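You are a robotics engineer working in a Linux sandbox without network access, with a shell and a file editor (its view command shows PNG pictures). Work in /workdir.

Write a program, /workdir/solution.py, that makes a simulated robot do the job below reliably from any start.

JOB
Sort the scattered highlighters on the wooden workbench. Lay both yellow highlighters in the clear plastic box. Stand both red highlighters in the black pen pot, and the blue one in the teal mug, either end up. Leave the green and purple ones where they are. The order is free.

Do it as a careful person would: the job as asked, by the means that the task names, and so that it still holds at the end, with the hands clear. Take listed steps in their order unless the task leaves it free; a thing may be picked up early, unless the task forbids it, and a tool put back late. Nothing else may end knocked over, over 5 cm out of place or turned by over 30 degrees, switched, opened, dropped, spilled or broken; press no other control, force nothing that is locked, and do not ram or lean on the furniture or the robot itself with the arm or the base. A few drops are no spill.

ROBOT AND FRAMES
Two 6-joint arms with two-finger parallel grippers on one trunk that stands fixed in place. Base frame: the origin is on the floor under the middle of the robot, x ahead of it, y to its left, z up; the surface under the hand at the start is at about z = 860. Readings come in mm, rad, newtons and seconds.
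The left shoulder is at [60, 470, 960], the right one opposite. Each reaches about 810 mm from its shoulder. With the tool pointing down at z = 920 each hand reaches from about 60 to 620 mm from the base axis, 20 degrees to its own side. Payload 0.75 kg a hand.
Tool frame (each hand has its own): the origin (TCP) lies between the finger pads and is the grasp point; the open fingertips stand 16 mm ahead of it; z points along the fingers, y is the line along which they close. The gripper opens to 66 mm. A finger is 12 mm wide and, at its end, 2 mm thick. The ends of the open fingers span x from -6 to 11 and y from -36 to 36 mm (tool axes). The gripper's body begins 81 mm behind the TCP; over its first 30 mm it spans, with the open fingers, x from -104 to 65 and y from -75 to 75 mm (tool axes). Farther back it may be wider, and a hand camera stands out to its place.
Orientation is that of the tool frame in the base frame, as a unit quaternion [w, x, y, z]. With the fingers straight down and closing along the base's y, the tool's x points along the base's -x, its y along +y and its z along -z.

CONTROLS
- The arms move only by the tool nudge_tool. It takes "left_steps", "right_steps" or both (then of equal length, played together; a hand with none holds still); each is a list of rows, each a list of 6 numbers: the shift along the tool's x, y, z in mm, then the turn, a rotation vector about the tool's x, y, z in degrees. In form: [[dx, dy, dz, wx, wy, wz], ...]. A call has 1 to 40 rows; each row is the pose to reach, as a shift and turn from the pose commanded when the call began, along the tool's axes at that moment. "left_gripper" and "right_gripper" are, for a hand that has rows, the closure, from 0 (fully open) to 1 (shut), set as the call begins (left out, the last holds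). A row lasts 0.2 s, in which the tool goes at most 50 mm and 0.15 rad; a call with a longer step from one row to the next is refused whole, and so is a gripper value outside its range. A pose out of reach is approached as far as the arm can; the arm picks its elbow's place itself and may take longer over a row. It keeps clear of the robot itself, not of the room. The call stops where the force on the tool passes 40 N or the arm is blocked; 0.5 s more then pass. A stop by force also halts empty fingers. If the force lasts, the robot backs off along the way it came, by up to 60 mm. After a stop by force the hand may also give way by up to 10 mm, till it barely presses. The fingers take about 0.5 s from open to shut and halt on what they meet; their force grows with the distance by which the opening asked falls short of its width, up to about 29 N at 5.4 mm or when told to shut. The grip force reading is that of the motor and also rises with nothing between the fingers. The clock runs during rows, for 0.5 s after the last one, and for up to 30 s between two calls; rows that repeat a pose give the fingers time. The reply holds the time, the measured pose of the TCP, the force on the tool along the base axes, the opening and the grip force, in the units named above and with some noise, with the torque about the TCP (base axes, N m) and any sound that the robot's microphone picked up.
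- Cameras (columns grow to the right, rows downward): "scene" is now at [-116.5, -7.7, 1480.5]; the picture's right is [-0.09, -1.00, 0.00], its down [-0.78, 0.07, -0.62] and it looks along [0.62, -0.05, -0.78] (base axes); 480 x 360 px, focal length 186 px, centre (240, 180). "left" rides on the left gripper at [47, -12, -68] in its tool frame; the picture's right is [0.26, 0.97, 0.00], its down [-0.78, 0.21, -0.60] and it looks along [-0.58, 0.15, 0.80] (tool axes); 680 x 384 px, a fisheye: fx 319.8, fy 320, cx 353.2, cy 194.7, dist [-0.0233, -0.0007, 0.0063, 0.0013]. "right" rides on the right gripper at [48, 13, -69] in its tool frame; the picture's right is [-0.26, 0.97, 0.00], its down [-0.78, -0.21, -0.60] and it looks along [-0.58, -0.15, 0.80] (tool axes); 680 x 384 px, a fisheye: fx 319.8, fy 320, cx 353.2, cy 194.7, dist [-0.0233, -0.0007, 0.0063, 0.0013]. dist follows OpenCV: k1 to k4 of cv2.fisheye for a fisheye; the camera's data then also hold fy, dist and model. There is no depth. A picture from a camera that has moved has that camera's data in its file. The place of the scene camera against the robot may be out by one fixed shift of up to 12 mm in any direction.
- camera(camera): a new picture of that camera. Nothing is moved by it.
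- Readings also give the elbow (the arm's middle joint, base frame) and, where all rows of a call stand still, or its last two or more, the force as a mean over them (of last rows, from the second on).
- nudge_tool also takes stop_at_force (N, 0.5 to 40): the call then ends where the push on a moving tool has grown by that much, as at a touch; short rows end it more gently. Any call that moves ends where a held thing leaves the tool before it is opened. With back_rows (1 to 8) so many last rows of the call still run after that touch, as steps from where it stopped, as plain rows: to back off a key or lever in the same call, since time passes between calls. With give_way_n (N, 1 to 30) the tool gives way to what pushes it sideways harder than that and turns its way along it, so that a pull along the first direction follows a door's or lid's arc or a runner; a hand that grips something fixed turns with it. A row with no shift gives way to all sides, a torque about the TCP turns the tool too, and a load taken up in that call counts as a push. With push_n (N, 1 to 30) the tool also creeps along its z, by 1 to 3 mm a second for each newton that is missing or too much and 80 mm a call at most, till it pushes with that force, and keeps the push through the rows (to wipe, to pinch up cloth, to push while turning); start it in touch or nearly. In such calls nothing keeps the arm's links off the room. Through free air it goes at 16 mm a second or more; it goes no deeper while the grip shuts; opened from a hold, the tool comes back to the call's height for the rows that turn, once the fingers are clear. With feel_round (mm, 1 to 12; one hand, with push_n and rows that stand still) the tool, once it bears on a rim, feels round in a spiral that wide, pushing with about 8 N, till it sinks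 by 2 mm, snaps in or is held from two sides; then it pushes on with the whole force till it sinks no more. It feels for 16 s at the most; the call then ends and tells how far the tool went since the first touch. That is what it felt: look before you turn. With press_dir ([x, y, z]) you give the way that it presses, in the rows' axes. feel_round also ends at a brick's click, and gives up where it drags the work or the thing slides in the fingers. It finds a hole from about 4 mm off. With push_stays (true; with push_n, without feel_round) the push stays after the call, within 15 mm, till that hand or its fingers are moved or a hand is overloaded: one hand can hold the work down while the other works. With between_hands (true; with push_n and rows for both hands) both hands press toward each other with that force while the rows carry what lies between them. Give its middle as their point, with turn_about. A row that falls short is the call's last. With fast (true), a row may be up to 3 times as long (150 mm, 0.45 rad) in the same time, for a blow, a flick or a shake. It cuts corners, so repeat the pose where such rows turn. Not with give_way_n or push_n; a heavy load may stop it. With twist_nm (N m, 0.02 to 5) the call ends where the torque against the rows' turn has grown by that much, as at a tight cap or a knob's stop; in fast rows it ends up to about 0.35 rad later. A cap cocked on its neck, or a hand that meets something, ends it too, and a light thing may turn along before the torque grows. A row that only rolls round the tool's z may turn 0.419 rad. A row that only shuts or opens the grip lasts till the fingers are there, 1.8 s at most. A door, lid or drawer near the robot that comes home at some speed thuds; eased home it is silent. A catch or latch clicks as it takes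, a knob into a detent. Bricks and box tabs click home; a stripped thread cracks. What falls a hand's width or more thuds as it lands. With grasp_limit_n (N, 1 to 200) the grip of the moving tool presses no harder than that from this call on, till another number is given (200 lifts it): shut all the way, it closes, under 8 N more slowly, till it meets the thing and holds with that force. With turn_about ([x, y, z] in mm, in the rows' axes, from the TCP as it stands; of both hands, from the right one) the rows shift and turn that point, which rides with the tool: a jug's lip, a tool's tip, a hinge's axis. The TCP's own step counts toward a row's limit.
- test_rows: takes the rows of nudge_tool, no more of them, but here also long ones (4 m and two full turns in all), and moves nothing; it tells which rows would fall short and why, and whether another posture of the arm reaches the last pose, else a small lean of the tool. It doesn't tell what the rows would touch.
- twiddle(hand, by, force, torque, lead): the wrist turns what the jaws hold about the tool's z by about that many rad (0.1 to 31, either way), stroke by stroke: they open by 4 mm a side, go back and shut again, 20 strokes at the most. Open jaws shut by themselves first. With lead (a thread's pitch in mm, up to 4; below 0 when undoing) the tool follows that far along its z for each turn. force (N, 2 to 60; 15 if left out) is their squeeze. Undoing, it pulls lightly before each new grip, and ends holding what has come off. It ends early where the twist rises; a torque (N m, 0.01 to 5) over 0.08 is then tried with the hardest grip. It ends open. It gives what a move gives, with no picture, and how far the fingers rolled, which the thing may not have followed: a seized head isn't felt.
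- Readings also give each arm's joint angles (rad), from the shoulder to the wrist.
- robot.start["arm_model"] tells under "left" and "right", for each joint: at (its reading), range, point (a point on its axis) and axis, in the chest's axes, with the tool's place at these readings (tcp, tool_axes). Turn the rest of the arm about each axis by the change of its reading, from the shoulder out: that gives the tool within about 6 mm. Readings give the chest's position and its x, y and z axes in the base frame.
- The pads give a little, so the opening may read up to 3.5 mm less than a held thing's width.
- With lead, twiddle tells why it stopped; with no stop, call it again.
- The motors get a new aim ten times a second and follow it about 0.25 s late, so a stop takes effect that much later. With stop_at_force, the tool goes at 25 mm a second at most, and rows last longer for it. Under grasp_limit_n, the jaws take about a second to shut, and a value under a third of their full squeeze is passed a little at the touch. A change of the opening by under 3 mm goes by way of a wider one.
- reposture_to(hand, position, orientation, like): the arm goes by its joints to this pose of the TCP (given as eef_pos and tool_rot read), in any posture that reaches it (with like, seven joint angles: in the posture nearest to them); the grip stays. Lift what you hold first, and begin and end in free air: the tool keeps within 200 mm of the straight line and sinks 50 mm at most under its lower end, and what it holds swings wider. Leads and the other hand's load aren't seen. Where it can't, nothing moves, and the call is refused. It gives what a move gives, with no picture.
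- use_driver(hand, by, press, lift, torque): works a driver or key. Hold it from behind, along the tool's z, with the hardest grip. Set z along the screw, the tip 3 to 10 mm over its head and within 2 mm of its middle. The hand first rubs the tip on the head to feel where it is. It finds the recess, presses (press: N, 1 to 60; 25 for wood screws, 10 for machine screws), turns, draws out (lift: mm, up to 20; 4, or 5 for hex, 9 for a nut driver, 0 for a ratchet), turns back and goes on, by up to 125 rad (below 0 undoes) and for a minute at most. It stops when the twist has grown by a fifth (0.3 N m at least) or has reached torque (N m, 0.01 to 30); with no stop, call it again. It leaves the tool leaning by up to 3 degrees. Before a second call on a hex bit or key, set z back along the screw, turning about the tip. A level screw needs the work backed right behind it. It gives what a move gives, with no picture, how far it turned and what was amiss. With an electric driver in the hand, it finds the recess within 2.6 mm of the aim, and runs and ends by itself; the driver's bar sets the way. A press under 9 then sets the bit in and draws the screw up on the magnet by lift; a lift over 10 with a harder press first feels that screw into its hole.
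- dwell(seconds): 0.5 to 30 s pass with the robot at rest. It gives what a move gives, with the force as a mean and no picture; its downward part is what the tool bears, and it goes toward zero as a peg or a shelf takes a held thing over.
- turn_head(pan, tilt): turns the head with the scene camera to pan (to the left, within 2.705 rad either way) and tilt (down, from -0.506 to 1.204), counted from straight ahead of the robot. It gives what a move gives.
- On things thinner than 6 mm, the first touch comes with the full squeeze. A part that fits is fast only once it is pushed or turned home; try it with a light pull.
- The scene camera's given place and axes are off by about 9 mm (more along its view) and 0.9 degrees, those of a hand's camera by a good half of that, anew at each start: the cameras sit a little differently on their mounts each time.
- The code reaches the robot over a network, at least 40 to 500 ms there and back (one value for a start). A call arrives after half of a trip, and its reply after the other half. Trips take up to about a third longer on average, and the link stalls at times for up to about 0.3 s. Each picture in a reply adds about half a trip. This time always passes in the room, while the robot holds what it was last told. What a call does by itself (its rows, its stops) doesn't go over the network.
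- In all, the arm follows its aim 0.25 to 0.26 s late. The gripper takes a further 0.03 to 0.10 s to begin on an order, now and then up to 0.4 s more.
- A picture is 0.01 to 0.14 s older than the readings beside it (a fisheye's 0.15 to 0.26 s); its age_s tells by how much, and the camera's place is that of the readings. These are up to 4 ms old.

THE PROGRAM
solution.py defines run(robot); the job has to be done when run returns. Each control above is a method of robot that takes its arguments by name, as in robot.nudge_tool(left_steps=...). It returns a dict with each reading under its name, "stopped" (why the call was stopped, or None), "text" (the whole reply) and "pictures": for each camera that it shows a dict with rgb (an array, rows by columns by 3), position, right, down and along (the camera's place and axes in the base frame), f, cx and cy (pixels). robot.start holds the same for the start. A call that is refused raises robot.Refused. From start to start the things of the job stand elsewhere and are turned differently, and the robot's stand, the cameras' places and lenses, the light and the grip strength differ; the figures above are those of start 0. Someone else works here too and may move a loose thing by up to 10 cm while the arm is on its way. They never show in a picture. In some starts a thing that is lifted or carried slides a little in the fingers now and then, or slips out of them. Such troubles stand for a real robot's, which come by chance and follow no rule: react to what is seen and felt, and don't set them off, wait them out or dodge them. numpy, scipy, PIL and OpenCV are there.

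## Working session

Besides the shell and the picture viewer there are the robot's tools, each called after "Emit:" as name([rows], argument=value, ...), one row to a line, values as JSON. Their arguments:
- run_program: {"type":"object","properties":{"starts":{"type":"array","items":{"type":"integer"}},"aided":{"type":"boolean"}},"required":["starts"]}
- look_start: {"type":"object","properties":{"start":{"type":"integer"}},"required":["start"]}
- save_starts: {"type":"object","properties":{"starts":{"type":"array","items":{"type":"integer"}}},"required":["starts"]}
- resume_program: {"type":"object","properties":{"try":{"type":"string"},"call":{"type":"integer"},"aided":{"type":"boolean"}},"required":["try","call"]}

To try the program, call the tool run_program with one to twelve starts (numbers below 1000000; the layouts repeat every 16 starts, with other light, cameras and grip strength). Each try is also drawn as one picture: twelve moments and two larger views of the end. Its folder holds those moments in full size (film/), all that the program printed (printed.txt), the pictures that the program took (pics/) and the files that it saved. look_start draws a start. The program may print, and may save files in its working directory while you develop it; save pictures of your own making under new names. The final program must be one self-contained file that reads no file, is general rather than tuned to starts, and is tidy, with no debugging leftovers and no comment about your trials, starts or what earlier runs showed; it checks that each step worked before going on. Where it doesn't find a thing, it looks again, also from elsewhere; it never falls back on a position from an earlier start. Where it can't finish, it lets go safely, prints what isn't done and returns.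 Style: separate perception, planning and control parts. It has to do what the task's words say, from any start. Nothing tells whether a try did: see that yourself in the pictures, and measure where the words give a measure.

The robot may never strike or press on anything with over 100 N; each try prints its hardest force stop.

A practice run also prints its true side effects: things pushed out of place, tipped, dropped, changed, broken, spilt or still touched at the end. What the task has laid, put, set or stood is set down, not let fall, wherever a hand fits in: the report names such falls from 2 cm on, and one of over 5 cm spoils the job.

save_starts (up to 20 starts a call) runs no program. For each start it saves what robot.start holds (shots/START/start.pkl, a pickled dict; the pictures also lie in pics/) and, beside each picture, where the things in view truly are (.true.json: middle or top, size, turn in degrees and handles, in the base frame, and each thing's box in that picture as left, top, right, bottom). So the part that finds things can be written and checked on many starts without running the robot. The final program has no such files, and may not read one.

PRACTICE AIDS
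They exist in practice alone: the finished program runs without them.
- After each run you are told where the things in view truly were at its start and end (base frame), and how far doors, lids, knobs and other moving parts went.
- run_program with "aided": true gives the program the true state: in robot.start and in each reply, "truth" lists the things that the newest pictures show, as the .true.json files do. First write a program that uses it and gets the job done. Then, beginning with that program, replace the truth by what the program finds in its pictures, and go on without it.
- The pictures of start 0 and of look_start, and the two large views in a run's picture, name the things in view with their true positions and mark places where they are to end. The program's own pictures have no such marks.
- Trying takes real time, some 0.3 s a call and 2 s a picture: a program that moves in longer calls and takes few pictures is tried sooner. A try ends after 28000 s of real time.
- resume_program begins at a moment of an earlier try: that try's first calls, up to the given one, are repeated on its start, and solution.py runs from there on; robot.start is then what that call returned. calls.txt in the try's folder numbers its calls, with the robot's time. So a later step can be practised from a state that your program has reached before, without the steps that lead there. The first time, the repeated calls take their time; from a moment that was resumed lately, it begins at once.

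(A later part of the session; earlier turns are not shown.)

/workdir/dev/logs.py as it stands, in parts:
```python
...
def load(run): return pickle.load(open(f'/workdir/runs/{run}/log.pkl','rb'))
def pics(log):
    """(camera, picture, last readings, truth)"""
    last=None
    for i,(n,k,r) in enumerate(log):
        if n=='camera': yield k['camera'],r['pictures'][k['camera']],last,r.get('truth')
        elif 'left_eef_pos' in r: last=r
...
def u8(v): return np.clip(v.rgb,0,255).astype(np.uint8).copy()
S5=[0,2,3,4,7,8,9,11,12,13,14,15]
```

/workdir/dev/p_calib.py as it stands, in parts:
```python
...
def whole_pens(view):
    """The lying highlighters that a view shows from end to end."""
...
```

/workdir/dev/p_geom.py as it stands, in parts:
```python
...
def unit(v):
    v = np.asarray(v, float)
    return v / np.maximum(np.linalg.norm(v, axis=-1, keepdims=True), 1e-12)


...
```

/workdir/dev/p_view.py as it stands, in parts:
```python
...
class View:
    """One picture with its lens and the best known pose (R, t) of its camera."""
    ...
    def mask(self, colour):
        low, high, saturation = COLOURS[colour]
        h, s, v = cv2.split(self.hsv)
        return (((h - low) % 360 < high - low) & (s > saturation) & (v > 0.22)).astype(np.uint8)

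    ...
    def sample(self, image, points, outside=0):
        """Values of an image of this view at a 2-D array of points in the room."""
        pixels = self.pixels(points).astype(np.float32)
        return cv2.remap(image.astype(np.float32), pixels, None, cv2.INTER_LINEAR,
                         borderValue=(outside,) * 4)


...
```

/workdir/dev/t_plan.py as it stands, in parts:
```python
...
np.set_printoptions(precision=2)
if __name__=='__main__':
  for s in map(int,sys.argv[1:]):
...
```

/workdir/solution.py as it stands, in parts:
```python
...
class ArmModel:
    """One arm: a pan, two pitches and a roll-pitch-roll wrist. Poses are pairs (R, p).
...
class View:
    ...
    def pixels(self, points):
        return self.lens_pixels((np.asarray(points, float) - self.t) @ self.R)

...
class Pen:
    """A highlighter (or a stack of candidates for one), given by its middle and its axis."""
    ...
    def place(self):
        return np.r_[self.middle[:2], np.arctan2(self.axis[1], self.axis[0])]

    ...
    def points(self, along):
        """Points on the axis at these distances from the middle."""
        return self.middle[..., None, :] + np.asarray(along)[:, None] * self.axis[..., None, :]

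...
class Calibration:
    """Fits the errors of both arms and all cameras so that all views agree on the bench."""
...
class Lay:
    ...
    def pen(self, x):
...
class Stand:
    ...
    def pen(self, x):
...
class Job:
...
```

View /workdir/runs/006_start0/film.png

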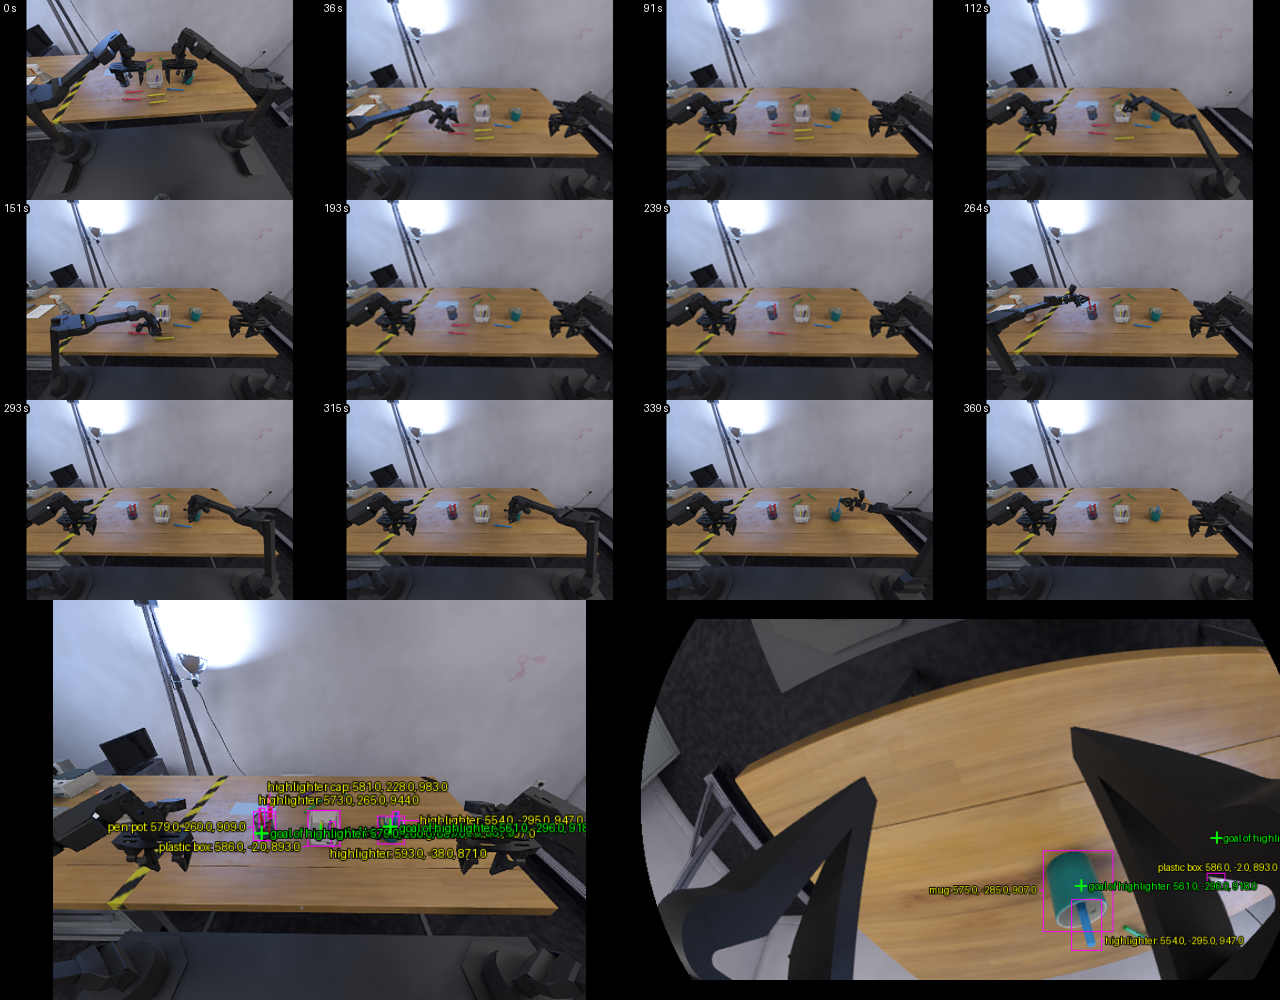

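```bash
cd /workdir/dev && cat > t_force.py <<'EOF'
import sys,pickle,numpy as np
for run in sys.argv[1:]:
    start,log=pickle.load(open(f'/workdir/runs/{run}/log.pkl','rb'))
    mv=[(i,n,k,r) for i,(n,k,r) in enumerate(log) if n in('nudge_tool',)]
    for j,(i,n,k,r) in enumerate(mv):
        side='left' if 'left_steps' in k else 'right'
        if k.get(side+'_gripper')==1:
            for (i,n,k,r) in mv[j-2:j+2]:
                side='left' if 'left_steps' in k else 'right'
                print(i,side,len(k[side+'_steps']),np.round(k[side+'_steps'][-1][:3],1),'pos',r[side+'_eef_pos'],'F',r[side+'_ft_force'],'w',r[side+'_gripper_width'],r[side+'_finger_force'],(r['stopped'] or '')[:30])
            print()
EOF
python t_force.py 006_start0 006_start2; grep -v "pic \|track" ../runs/006_start2/notes.txt | cut -c1-200
```

```text
48 right 5 [-22.2  -0.6  39.6] pos [424.9, -42.9, 896.6] F [-12.4, -13.6, 0.6] w 37.9 0.0 
51 right 7 [-2.8  1.7 31. ] pos [424.6, -29.4, 873.2] F [-11.6, -14.4, 4.6] w 38.5 0.1 
52 right 4 [0. 0. 0.] pos [424.7, -27.1, 872.6] F [-2.8, -5.5, 6.7] w 12.2 29.0 
53 right 5 [-22.3  -5.7 -60.8] pos [422.6, -30.4, 910.2] F [0.1, -0.7, -8.1] w 12.2 28.6 

77 left 4 [-27.4  -2.9  34. ] pos [351.4, 17.2, 901.3] F [2.5, -3.5, 6.5] w 37.7 0.2 
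80 left 7 [-13.2   5.4  26.8] pos [348.1, 17.2, 871.0] F [3.7, -3.4, 8.0] w 37.7 0.1 
81 left 4 [0. 0. 0.] pos [346.0, 16.3, 870.6] F [1.4, -1.9, 8.5] w 14.7 29.0 
82 left 5 [ 33.7  -6.1 -59.1] pos [348.6, 20.5, 911.7] F [-1.8, -0.6, -9.7] w 14.7 29.4 

103 left 4 [-10.5   7.1  39.2] pos [472.7, 225.9, 905.3] F [3.6, -2.9, 7.5] w 37.8 0.0 
106 left 7 [-0.8  6.9 29.1] pos [472.4, 225.0, 877.7] F [6.7, -2.1, 13.5] w 37.8 0.4 
107 left 4 [0. 0. 0.] pos [471.8, 224.4, 876.0] F [-0.3, 1.3, 7.2] w 15.9 28.7 
108 left 5 [  7.9 -12.8 -65. ] pos [470.3, 225.9, 918.8] F [-1.7, 0.4, -9.0] w 14.7 28.7 

127 left 4 [-13.1  -2.9  40. ] pos [397.6, 134.0, 908.1] F [4.4, -4.0, 5.3] w 37.8 0.1 
130 left 7 [-8.8 -2.  28.6] pos [396.6, 135.3, 878.0] F [3.8, -4.3, 7.7] w 37.8 0.2 
131 left 4 [0. 0. 0.] pos [397.7, 135.0, 877.7] F [4.1, -5.9, 7.2] w 11.3 29.2 
132 left 5 [ 17.4   1.6 -63.5] pos [394.6, 134.9, 920.2] F [-1.0, 0.1, -9.0] w 11.3 29.0 

153 right 5 [  6.1 -12.8  44.3] pos [465.2, -217.1, 899.5] F [2.0, 1.0, 5.7] w 38.5 0.2 
156 right 6 [-3.2  1.3 28.5] pos [465.4, -218.9, 875.7] F [8.6, 6.2, 17.0] w 39.2 1.1 
157 right 4 [0. 0. 0.] pos [460.6, -217.8, 875.5] F [-8.5, -6.0, -2.3] w 19.7 6.3 stopped in row 1 (right hand):
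159 right 7 [  0.6   9.4 -79.2] pos [466.1, -213.6, 941.0] F [3.4, 1.0, -6.1] w 12.5 1.4 

168 right 4 [ 2.  -4.1 44.6] pos [466.6, -219.0, 900.1] F [1.6, 1.3, 5.7] w 37.8 0.1 
171 right 6 [ 3.7 -7.3 28.5] pos [464.0, -218.5, 876.0] F [6.1, 1.3, 15.5] w 38.0 0.6 
172 right 4 [0. 0. 0.] pos [460.6, -215.2, 875.5] F [-1.1, -1.0, 13.7] w 11.2 29.0 
173 right 5 [ -3.7   9.5 -66.1] pos [461.9, -218.1, 916.2] F [-0.6, 0.4, -8.6] w 11.2 29.3 

48 right 4 [-3.5  0.7 43.5] pos [379.8, -73.3, 901.7] F [3.3, 3.0, 6.6] w 37.8 0.1 
51 right 6 [-3.2  2.7 29.4] pos [377.6, -69.6, 876.2] F [5.5, 3.5, 14.2] w 37.4 0.0 
52 right 4 [0. 0. 0.] pos [381.2, -69.4, 875.9] F [8.8, 5.9, 10.1] w 12.0 27.0 
53 right 5 [ -6.9  -1.  -67.4] pos [375.7, -71.1, 912.8] F [-1.0, -3.0, -10.3] w 11.9 27.5 

72 right 4 [-13.6   1.2  41.6] pos [305.3, -79.0, 903.0] F [1.9, 3.2, 6.5] w 38.0 0.2 
75 right 7 [-10.5  -2.5  28.5] pos [304.4, -81.6, 875.0] F [3.9, 4.0, 13.6] w 38.4 0.8 
76 right 4 [0. 0. 0.] pos [302.2, -81.2, 874.9] F [-2.9, -3.8, -1.8] w 24.9 3.7 stopped in row 1 (right hand):
78 right 6 [ 23.7   6.1 -73.3] pos [306.4, -75.2, 940.7] F [6.0, 9.4, -4.9] w 12.9 2.5 

87 right 4 [ 4.3 -4.3 43.9] pos [310.8, -90.4, 902.5] F [2.4, 4.9, 6.9] w 37.7 0.1 
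90 right 7 [-2.1  2.2 30.2] pos [310.2, -88.8, 875.9] F [4.4, 6.5, 16.4] w 37.0 0.1 
91 right 4 [0. 0. 0.] pos [313.5, -89.2, 875.6] F [3.8, 3.4, 11.3] w 11.5 27.5 
92 right 5 [ -4.   -1.1 -65.9] pos [308.9, -91.1, 915.4] F [-1.6, -2.9, -9.3] w 11.5 27.4 

111 left 4 [-18.9   2.3  40.8] pos [420.1, 179.7, 901.1] F [3.4, -2.7, 5.8] w 38.0 0.0 
114 left 6 [-5.6  1.2 27.1] pos [419.8, 178.8, 873.4] F [3.2, -2.5, 8.8] w 38.0 0.0 
115 left 4 [0. 0. 0.] pos [419.3, 178.8, 872.9] F [6.8, -4.4, 10.8] w 14.9 26.4 
116 left 5 [ 18.7  -3.4 -63. ] pos [419.7, 179.7, 917.7] F [-1.4, 2.2, -9.6] w 14.9 27.0 

135 left 4 [-10.3   0.1  39.6] pos [346.6, 88.7, 906.9] F [3.6, -5.5, 5.6] w 37.5 0.1 
138 left 6 [-7.5 -0.5 28.2] pos [347.3, 90.9, 877.8] F [4.2, -6.7, 7.9] w 37.5 0.2 
139 left 4 [0. 0. 0.] pos [346.3, 90.4, 877.7] F [4.1, -7.6, 9.3] w 11.0 27.4 
140 left 5 [ 18.6   1.9 -63.3] pos [345.4, 90.9, 919.3] F [-2.2, 2.6, -8.9] w 11.0 26.7 

159 right 5 [-10.1  -2.9  44.1] pos [416.3, -262.9, 901.0] F [4.1, 0.9, 5.8] w 37.8 0.0 
162 right 7 [-12.3  -1.9  27.6] pos [414.0, -265.9, 875.1] F [8.3, 3.3, 16.7] w 38.5 1.2 
163 right 4 [0. 0. 0.] pos [412.2, -265.4, 875.1] F [-0.9, 0.2, 2.6] w 11.5 26.7 stopped in row 1 (right hand):
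165 right 6 [ 21.1   7.6 -65. ] pos [419.6, -262.2, 932.8] F [8.5, 2.9, -5.5] w 12.2 3.8 

agreement 0.77 [('red', [426.7, 117.7, 1.6]), ('red', [347.0, 128.7, -1.6]), ('yellow', [883.1, -154.1, -2.7]), ('yellow', [374.7, -62.7, 1.6]), ('yellow', [301.9, -72.0, 1.7]), ('blue', [420.3, -224.
plastic box True [556.0, -94.0, 0.09]
pen pot True [525.0, 156.5, 0.0]
mug True [707.5, -233.5, 0.0]
contents plastic box [('purple', [559.0, -109.0, 874.0], [-0.99, 0.13, 0.0])]
plan yellow [374.66, -62.69, 1.63] right 0.79 [[0.26, -0.39, 0.08, 16.28, 0.02]]
  pen 0.9300000071525574 [1.28, 1.62, 0.0] 2.34
  pen 0.9399999976158142 [-0.43, 3.52, 0.0] 3.59
  grip [0.0, -0.45, 3.78] 12.0 [-16.51, 3.91, 12.06] [-1.0, 0.01, 0.09] [[-16.23, 0.0, 10.86]]
place 0.47 [[0.89, -0.61, 12.23, -0.36, 0.26, 5.37, -0.15, 0.38]]
  held 11.9 0.5699999928474426 [-1.39, 0.0, 1.63] [-0.0, 0.0, -0.03] 4.14
  down [0.14, -0.47, -0.56]
contents plastic box [('purple', [557.0, -107.0, 874.0], [-0.99, 0.16, 0.0]), ('yellow', [554.0, -80.0, 874.0], [-0.97, 0.25, 0.0])]
plan yellow [301.89, -72.01, 1.66] right 4.01 [[0.99, 0.11, 0.24, 10.16, -0.01]]
  pen 0.8999999761581421 [0.33, -0.52, 0.0] 0.88
  pen 0.8999999761581421 [-0.25, -2.68, 0.0] 2.73
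TROUBLE the right arm stopped: stopped in row 1 (right hand): the force on the tool passed its limit at 40 N (the readings are from after the stop); the commanded pose is now the measured one 24.9
contents plastic box [('purple', [558.0, -108.0, 874.0], [-0.98, 0.17, 0.0]), ('yellow', [553.0, -80.0, 874.0], [-0.96, 0.27, 0.0])]
plan yellow [301.97, -75.21, 1.67] right 3.98 [[0.49, -0.33, 0.03, 19.13, 0.01]]
  pen 0.9399999976158142 [3.15, 0.37, 0.0] 4.3
  pen 0.9399999976158142 [1.14, 0.24, 0.0] 2.79
  grip [0.49, 0.07, 3.61] 11.5 [-19.7, 3.97, 10.76] [-1.0, 0.01, 0.04] [[-19.12, 0.0, 9.71]]
place 3.82 [[0.77, -1.59, 5.1, -0.36, 0.37, 17.01, -0.26, 0.11]]
  held 11.5 0.6899999976158142 [0.71, 0.0, -2.6] [-0.0, 0.0, -0.03] 4.72
  down [0.01, -0.67, 1.18]
contents plastic box [('purple', [559.0, -100.0, 874.0], [-0.99, 0.16, 0.0]), ('yellow', [555.0, -81.0, 874.0], [-0.99, 0.17, 0.0]), ('yellow', [557.0, -62.0, 874.0], [-0.99, 0.14, 0.0])]
plan red [426.65, 117.67, 1.62] left 2.62 [[-0.67, 0.1, 0.3, 46.11, 0.04]]
  pen 0.6700000166893005 [-1.07, 3.19, 0.0] 3.46
  pen 0.5299999713897705 [-1.13, 0.35, 0.0] 2.72
  grip [0.47, 0.07, -0.0] 14.9 [44.96, -0.19, 21.93] [-0.95, 0.0, -0.3] [[43.99, 0.0, 24.66]]
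place 1.79 [[0.03, 9.73, 0.16, 0.11, 0.0, 3.4]]
  held 14.9 0.36000001430511475 [4.4, 0.0, 1.8] [-0.0, 0.0, 0.0] 4.76
  down [-0.1, 0.28, -0.21]
contents pen pot [('red', [540.0, 156.0, 930.0], [0.41, -0.01, 0.91])]
plan red [346.98, 128.74, -1.65] left 1.61 [[-0.11, 0.85, 0.24, 47.35, -0.01]]
  pen 0.6000000238418579 [0.01, 0.01, 0.0] 0.05
  pen 0.5 [-0.03, 0.07, 0.0] 0.09
  grip [0.78, 0.14, 0.27] 11.0 [46.84, 0.04, 19.82] [-0.97, 0.0, -0.24] [[45.98, 0.0, 21.82]]
place 1.43 [[-1.58, -18.28, 1.02, 0.0, -0.0, 3.0]]
  held 11.0 0.6700000166893005 [-0.57, 0.0, 0.9] [-0.01, 0.0, 0.03] 3.44
  down [1.01, -0.4, 0.47]
contents pen pot [('red', [541.0, 157.0, 930.0], [0.39, -0.03, 0.92]), ('red', [529.0, 175.0, 936.0], [-0.07, -0.08, 0.99])]
plan blue [420.28, -224.59, -1.73] right 0.2 [[-0.56, 0.38, 0.25, 43.29, -0.0]]
  pen 0.699999988079071 [-0.12, 0.04, 0.0] 0.21
  pen 0.6700000166893005 [-2.26, -2.3, 0.0] 3.51
TROUBLE the right arm stopped: stopped in row 1 (right hand): the force on the tool passed its limit at 40 N (the readings are from after the stop); the commanded pose is now the measured one 11.5
contents mug []
```

```bash
cd /workdir/dev && cat build.py | head -9; cat > mont.py <<'EOF'
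import sys,pickle,numpy as np,cv2
run=sys.argv[1]; idx=[int(a) for a in sys.argv[2:]]
start,log=pickle.load(open(f'/workdir/runs/{run}/log.pkl','rb'))
tiles=[]
for i in idx:
    n,k,r=log[i]; name=k['camera']; im=np.asarray(r['pictures'][name]['rgb']).astype(np.uint8)
    if name=='scene': im=cv2.resize(im[140:268,127:354],(680,384),interpolation=cv2.INTER_CUBIC)
    im=im.copy(); cv2.putText(im,f'{i} {name}',(5,20),0,0.6,(255,255,0),2); tiles.append(im)
while len(tiles)%2: tiles.append(0*tiles[0])
cv2.imwrite('/tmp/m.png',np.vstack([np.hstack(tiles[i:i+2]) for i in range(0,len(tiles),2)])[...,::-1])
EOF
grep -n "pic\|held\|  pen\|down" ../runs/006_start0/notes.txt | sed -n 20,45p | cut -c1-60; python mont.py 006_start0 47 50 56 57 60 61
```

```text
import sys,re
def build(parts,extra='',out='/workdir/solution.py'):
    txt=[]
    for p in parts:
        s=open(f'/workdir/dev/{p}.py').read()
        s=re.sub(r'^from p_\w+ import \*\n','',s,flags=re.M)
        txt.append(s.strip('\n'))
    open(out,'w').write('\n\n\n'.join(txt)+'\n'+extra)
REC='''
24:  pic 44 scene
28:  pic 46 scene
30:  pic 47 right
31:  pen 0.800000011920929 [-1.0, 12.51, 0.0] 12.57
32:  pic 49 scene
34:  pic 50 right
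35:  pen 0.800000011920929 [-0.2, 2.07, 0.0] 2.09
38:  pic 57 scene
39:  pic 58 right
40:  held 11.8 0.4099999964237213 [8.65, 0.0, -5.17] [-0.01,
43:  pic 61 scene
44:  pic 62 right
45:  held 11.8 0.36000001430511475 [0.09, 0.0, -1.36] [0.0, 
47:  pic 64 scene
49:  down [-0.63, -1.31, 0.55]
50:  pic 66 scene
52:  pic 67 right
53:  pic 71 right
54:  pic 73 scene
58:  pic 75 scene
60:  pic 76 left
61:  pen 0.9399999976158142 [-0.71, 1.12, 0.0] 1.67
62:  pic 78 scene
64:  pic 79 left
65:  pen 0.8999999761581421 [0.03, 0.01, 0.0] 0.07
68:  pic 87 sceneTraceback (most recent call last):
  File "/workdir/dev/mont.py", line 6, in <module>
    n,k,r=log[i]; name=k['camera']; im=np.asarray(r['pictures'][name]['rgb']).astype(np.uint8)
                       ~^^^^^^^^^^
KeyError: 'camera'
```

```bash
cd /workdir/dev && python mont.py 006_start0 47 50 57 58 66 67
```

```text
(no output)
```

View /tmp/m.png

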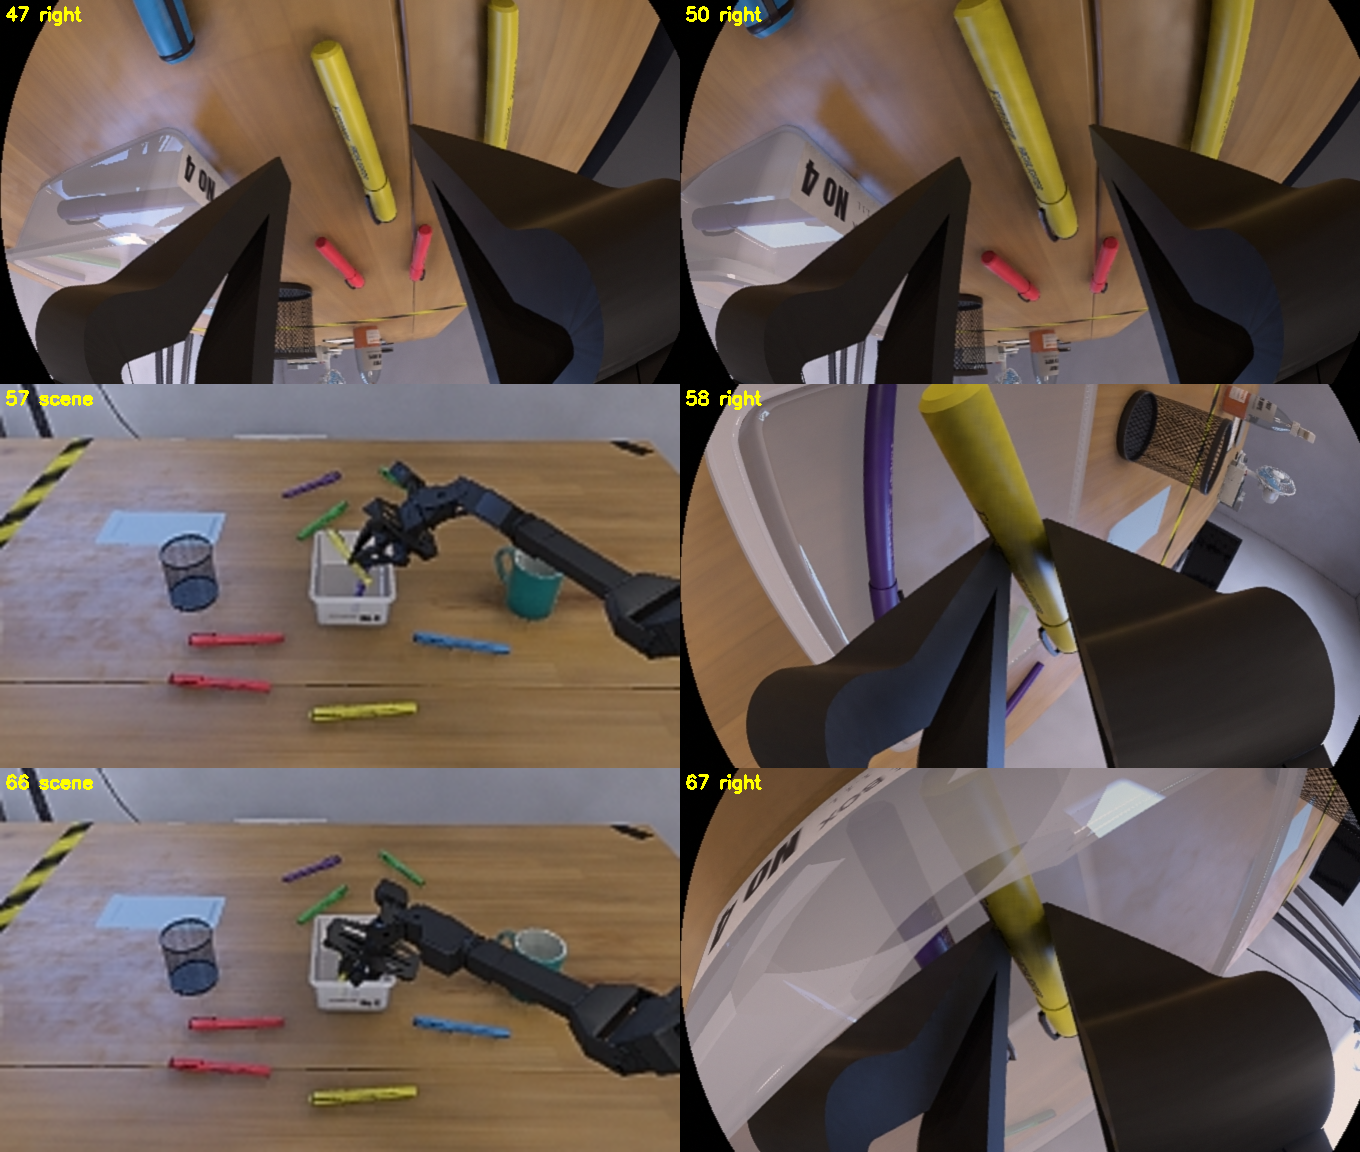

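```bash
cd /workdir/dev && cat > replay.py <<'EOF'
"""Replay a run's own solution.py against its log; keeps light-weight records of every look."""
import sys,pickle,numpy as np,cv2,importlib.util,os,copy,io,contextlib
class Done(BaseException): pass
class Fake:
    class Refused(Exception): pass
    def __init__(s,start,log): s.start=start; s._log=log; s.log=[]
    def __getattr__(s,n):
        def g(**k):
            i=len(s.log)
            if i>=len(s._log) or s._log[i][0]!=n: raise Done()
            s.log.append(s._log[i]); return s._log[i][2]
        return g
def replay(run):
    cache=f'/tmp/rep_{run}.pkl'
    start,log=pickle.load(open(f'/workdir/runs/{run}/log.pkl','rb'))
    if os.path.exists(f'/workdir/runs/{run}/looks.pkl'): return start,log,pickle.load(open(f'/workdir/runs/{run}/looks.pkl','rb'))
    if os.path.exists(cache): return start,log,pickle.load(open(cache,'rb'))
    os.chdir('/tmp')
    spec=importlib.util.spec_from_file_location('sol',f'/workdir/runs/{run}/solution.py'); m=importlib.util.module_from_spec(spec); spec.loader.exec_module(m)
    f=Fake(start,log); job=m.Job(f); looks={}
    look=job.look
    def look2(arm=None):
        v=look(arm)
        looks[len(f.log)-1]=dict(name=v.name,q={a.side:a.q.copy() for a in job.arms},pens=[(p.colour,p.middle.copy(),p.axis.copy()) for p in job.bench.pens],
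            places=[None if c.place is None else c.place.copy() for c in job.bench.containers])
        return v
    job.look=look2
    try: job.run()
    except Done: print('diverged at',len(f.log))
    out=dict(looks=looks,errors={k:v.copy() for k,v in job.calibration.errors.items()})
    pickle.dump(out,open(cache,'wb')); os.chdir('/workdir/dev')
    return start,log,out
class Run:
    def __init__(s,run):
        import p_bench as B
        s.start,s.log,o=replay(run); s.looks=o['looks']; s.extra=o
        s.models={k:B.ArmModel(s.start,k) for k in B.SIDES}; s.cal=B.Calibration(s.models)
        for k,v in o['errors'].items(): s.cal.errors[k][:]=v
    def view(s,i):
        l=s.looks[i]; return s.cal.view(l['name'],s.log[i][2]['pictures'][l['name']],l['q'].get(l['name']))
    def pens(s,i):
        import p_bench as B
        return [B.Pen(*p) for p in s.looks[i]['pens']]
    def raw(s,i): return np.asarray(s.log[i][2]['pictures'][s.looks[i]['name']]['rgb']).astype(np.uint8)
def draw_pen(im,view,pen,col=(255,255,255),tf=lambda p:p):
    pts=pen.points(np.linspace(-72.25,72.25,12)); side=np.cross(pen.axis,pen.middle-view.t); side/=np.linalg.norm(side)
    o=np.r_[pts+7*side,(pts-7*side)[::-1]]
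    cv2.polylines(im,[(tf(view.pixels(o))*16).round().astype(np.int32)],True,col,1,cv2.LINE_AA,4)
def tile(R,i,pens=None,label=''):
    v=R.view(i); im=R.raw(i).copy(); tf=lambda p:p
    if v.name=='scene':
        im=cv2.resize(im[140:268,127:354],(681,384),interpolation=cv2.INTER_CUBIC)[:,:680].copy(); tf=lambda p:(p-[127,140]+0.5)*3-0.5
    for p in (R.pens(i) if pens is None else pens): draw_pen(im,v,p,tf=tf)
    cv2.putText(im,f'{i} {v.name} {label}',(5,20),0,0.6,(255,255,0),2); return im
def sheet(tiles,cols=2,scale=1):
    tiles=list(tiles)
    while len(tiles)%cols: tiles.append(0*tiles[0])
    im=np.vstack([np.hstack(tiles[i:i+cols]) for i in range(0,len(tiles),cols)])[...,::-1]
    cv2.imwrite('/tmp/m.png',cv2.resize(im,None,fx=scale,fy=scale,interpolation=cv2.INTER_AREA))
if __name__=='__main__':
    R=Run(sys.argv[1]); t=[tile(R,int(a)) for a in sys.argv[2:]]; sheet(t,2 if len(t)<5 else 3,1 if len(t)<5 else 0.7)
EOF
time python replay.py 006_start0 47 50 76 155
```

```text
the right arm stopped: stopped in row 1 (right hand): the force on the tool passed its limit at 40 N (the readings are from after the stop); the commanded pose is now the measured one
{'yellow': 0, 'red': 0, 'blue': 0}
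real	0m28.860s
user	0m36.048s
sys	0m0.979s
```

View /tmp/m.png

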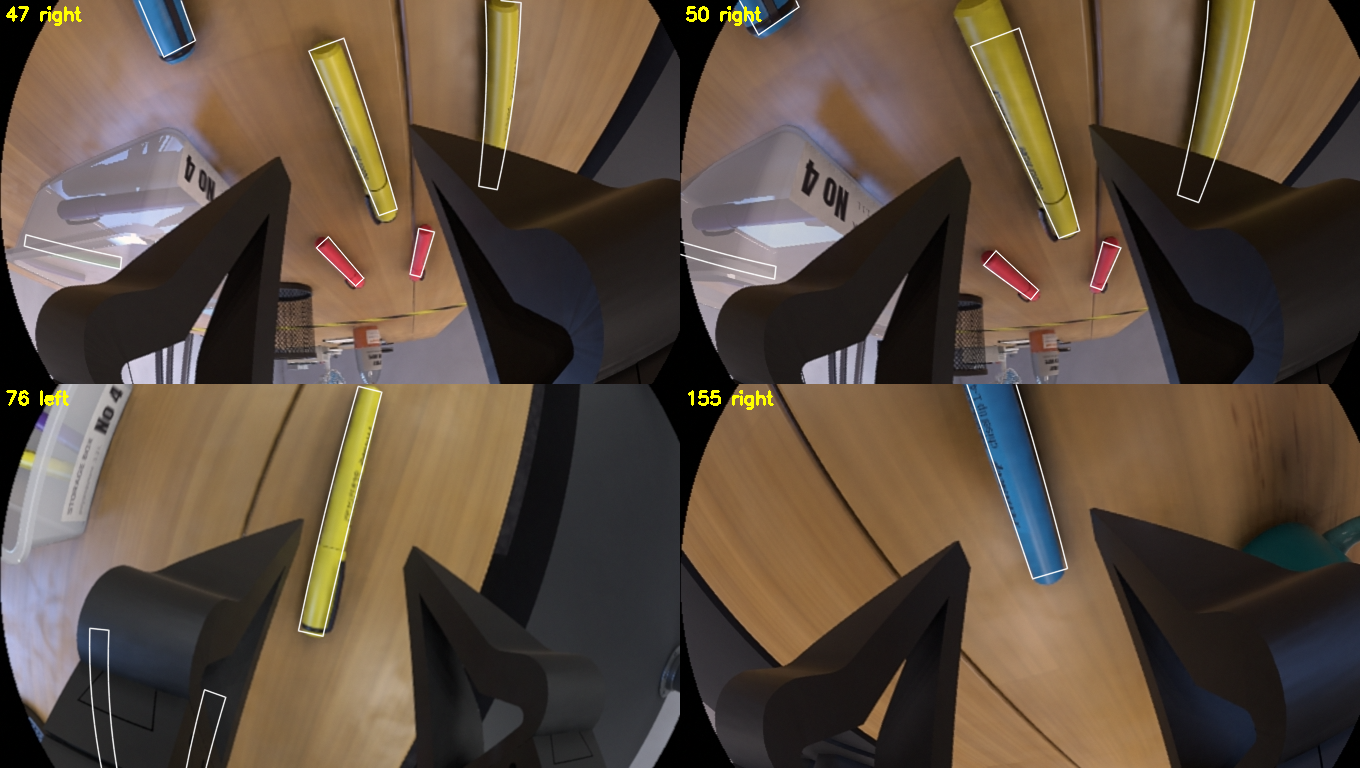

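```bash
cd /workdir/dev && cat logs.py | head -40; sed -n 1,30p t_cal.py; sed -n 1,25p t_plan.py
```

```text
import pickle, glob, numpy as np
import common as C
from p_geom import *
np.set_printoptions(precision=1,suppress=True,linewidth=200)
def load(run): return pickle.load(open(f'/workdir/runs/{run}/log.pkl','rb'))
def pics(log):
    """(camera, picture, last readings, truth)"""
    last=None
    for i,(n,k,r) in enumerate(log):
        if n=='camera': yield k['camera'],r['pictures'][k['camera']],last,r.get('truth')
        elif 'left_eef_pos' in r: last=r
def tpens(T):
    P=[]
    for t in T:
        if t['name']=='highlighter' and t['centre'][2]<869 and t['centre'][0]<500:
            a=np.radians(t['yaw']+90); c=np.array(t['centre'])+7.75*heading(a); P.append([c[0],c[1],a])
    P.sort(key=lambda a:a[0]); return list(zip(['yellow','red','yellow','blue','red'],map(np.array,P)))
def u8(v): return np.clip(v.rgb,0,255).astype(np.uint8).copy()
S5=[0,2,3,4,7,8,9,11,12,13,14,15]
from logs import *
from p_calib import *
import time,sys
def getviews(run):
    st,L=load(run); cal=Calibration({s:ArmModel(st,s) for s in SIDES}); V={'left':[],'right':[],'scene':[]}
    for c,p,last,T in pics(L):
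        q=cal.models[c].read_joints(from_quaternion(last[c+'_tool_rot']),np.array(last[c+'_eef_pos'])) if c in SIDES else None
        V[c].append(cal.view(c,p,q))
    return cal,V
if __name__=='__main__':
  OUT={}
  for s in S5:
    cal,V=getviews(f'005_start{s}'); t=time.time()
    pens=[p for p in whole_pens(V['scene'][0])]
    pens,ag=cal.fit({'left':V['left'][:7],'right':V['right'][:7],'scene':V['scene'][:1]},pens); t=time.time()-t
    TP=tpens(C.truth(s)); A=[];B=[]
    for c,p in TP:
        k=min([k for k in pens if k.colour==c],key=lambda k:np.linalg.norm(k.middle[:2]-p[:2])); A.append(k.middle[:2]); B.append(p[:2])
    A=np.array(A)@[1,1j]; B=np.array(B)@[1,1j]; r=np.vdot(A-A.mean(),B-B.mean()); r/=abs(r); e=(A-A.mean())*r+B.mean()-B
    out=f'{s} t{t:.1f} n{len(pens)} ag{ag:.2f} shape {np.abs(e).max():.1f} '
    for side in SIDES:
        cal.correct(V[side]); E=[]
        for v in V[side][7:]:
            d=[min((np.linalg.norm(k.middle-p.middle) for k in pens if k.colour==p.colour),default=99) for p in whole_pens(v) if p.middle[0]<500]
            E.append(np.median(d) if d else -1)
        out+=f'| j4 {np.degrees(cal.errors[side][3]):.0f} mt{cal.errors[side][15:].round(0)} {np.array(E)} '
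    print(out,flush=True); OUT[s]=(cal.errors,pens,(A.mean(),B.mean(),r))
  pickle.dump(OUT,open('/tmp/CAL.pkl','wb'))
from logs import *
from p_plan import *
import time,sys
def world(s):
    T=C.truth(s); Ks=[]
    for K in (Box(),Pot(),Mug()):
        t=[t for t in T if t['name']==K.NAME][0]; K.place=np.r_[t['centre'][:2],np.radians(t['yaw']+90)]
        if K.NAME=='mug': K.place[:2]-=19*heading(np.radians(t['yaw']))[:2]; K.handle=np.radians([t['yaw']])
        Ks.append(K)
    t=[t for t in T if t['name']=='highlighter' and t['centre'][2]>869][0]; u=heading(np.radians(t['yaw']+90))
    Ks[0].contents=[Pen('purple',np.array(t['centre'])+7.75*u,u)]
    return Ks,[Pen.lying(c,*p) for c,p in tpens(T)]
np.set_printoptions(precision=2)
if __name__=='__main__':
  for s in map(int,sys.argv[1:]):
    st=C.load(s); M={k:ArmModel(st,k) for k in SIDES}; Ks,pens=world(s)
    for pen in list(pens):
        K=Ks[['yellow','red','blue'].index(pen.colour)]; ob=Ks+pens+sum((k.contents for k in Ks),[]); t=time.time()
        pick=Pick(pen,ob); ob=pick.obstacles
        place=Lay(K,ob) if pen.colour=='yellow' else Stand(K,ob,pen.colour=='red' and not K.contents)
        R={k:plan_transfer(M[k],pick,place) for k in SIDES}; k=min(R,key=lambda k:R[k][0]); c,x=R[k]
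        c2,y=plan_place(M[k],place,pick.hold(x)[0]); p=place.pen(y)[0,-1]; p.colour=pen.colour
        if pen.colour=='yellow' and y[0,5]<12: p.middle[2]=871
        K.contents.append(p); pens.remove(pen)
        print(s,pen.colour[0],k[0],[round(float(r[0])) for r in R.values()],'%.1f'%c2,np.sign(x[0,:2]).astype(int),x[0,2:],y[0],'t%.1f'%(time.time()-t),flush=True)
```

```bash
cd /workdir/dev && cat > t_blue.py <<'EOF'
from logs import *
from p_calib import *
T=[]
for s in S5:
    st,L=load(f'005_start{s}'); p=[p for c,p,_,_ in pics(L) if c=='scene'][0]; v=View('scene',p)
    pens=whole_pens(v); b=[p for p in pens if p.colour=='blue']
    pts=b[0].points(np.linspace(-60,60,30))[None]; side=unit(np.cross(b[0].axis,b[0].middle-v.t))
    out=f'{s} '
    for o in (-6,-3,0,3,6):
        rgb=v.sample(v.rgb,pts+o*side); hsv=cv2.cvtColor(rgb/255,cv2.COLOR_RGB2HSV)[0]
        out+='| %d %.2f %.2f '%tuple(np.median(hsv,0))
    print(out,'mask',v.sample(v.mask('blue'),pts).mean().round(2))
    im=u8(v)[140:250,150:330]; m=np.zeros_like(im)
    for c,col in dict(red=(255,0,0),yellow=(255,255,0),blue=(0,100,255),green=(0,255,0),purple=(200,0,255),teal=(0,200,200)).items(): m[v.mask(c)[140:250,150:330]>0]=col
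    if s in (0,2,9,12): T.append(cv2.resize(np.hstack([im,m]),None,fx=3,fy=3,interpolation=cv2.INTER_NEAREST))
cv2.imwrite('/tmp/m.png',np.vstack(T)[...,::-1])
EOF
python t_blue.py
```

```text
0 | 203 0.09 0.43 | 206 0.41 0.52 | 206 0.48 0.62 | 206 0.40 0.67 | 205 0.19 0.63  mask 1.0
2 | 172 0.05 0.42 | 203 0.36 0.53 | 202 0.43 0.63 | 201 0.34 0.69 | 197 0.14 0.66  mask 0.97
3 | 201 0.20 0.63 | 202 0.43 0.73 | 203 0.55 0.64 | 202 0.50 0.50 | 185 0.08 0.40  mask 1.0
4 | 201 0.22 0.65 | 202 0.43 0.75 | 203 0.53 0.65 | 202 0.47 0.53 | 192 0.16 0.42  mask 1.0
7 | 200 0.12 0.42 | 204 0.43 0.53 | 204 0.51 0.65 | 204 0.40 0.71 | 204 0.17 0.63  mask 1.0
8 | 190 0.15 0.41 | 201 0.48 0.51 | 200 0.52 0.64 | 199 0.41 0.66 | 185 0.16 0.56  mask 0.98
9 | 196 0.10 0.44 | 203 0.44 0.56 | 203 0.52 0.66 | 203 0.41 0.69 | 202 0.18 0.62  mask 1.0
11 | 194 0.18 0.40 | 202 0.50 0.53 | 203 0.53 0.66 | 202 0.43 0.74 | 199 0.21 0.63  mask 1.0
12 | 72 0.20 0.48 | 194 0.41 0.50 | 194 0.50 0.65 | 190 0.40 0.76 | 178 0.24 0.65  mask 0.99
13 | 204 0.15 0.63 | 203 0.40 0.71 | 204 0.52 0.64 | 205 0.47 0.53 | 204 0.14 0.42  mask 1.0
14 | 196 0.10 0.42 | 203 0.41 0.51 | 203 0.48 0.63 | 201 0.37 0.69 | 197 0.16 0.63  mask 0.99
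15 | 193 0.20 0.58 | 200 0.44 0.71 | 202 0.55 0.67 | 202 0.54 0.51 | 194 0.23 0.40  mask 0.96
```

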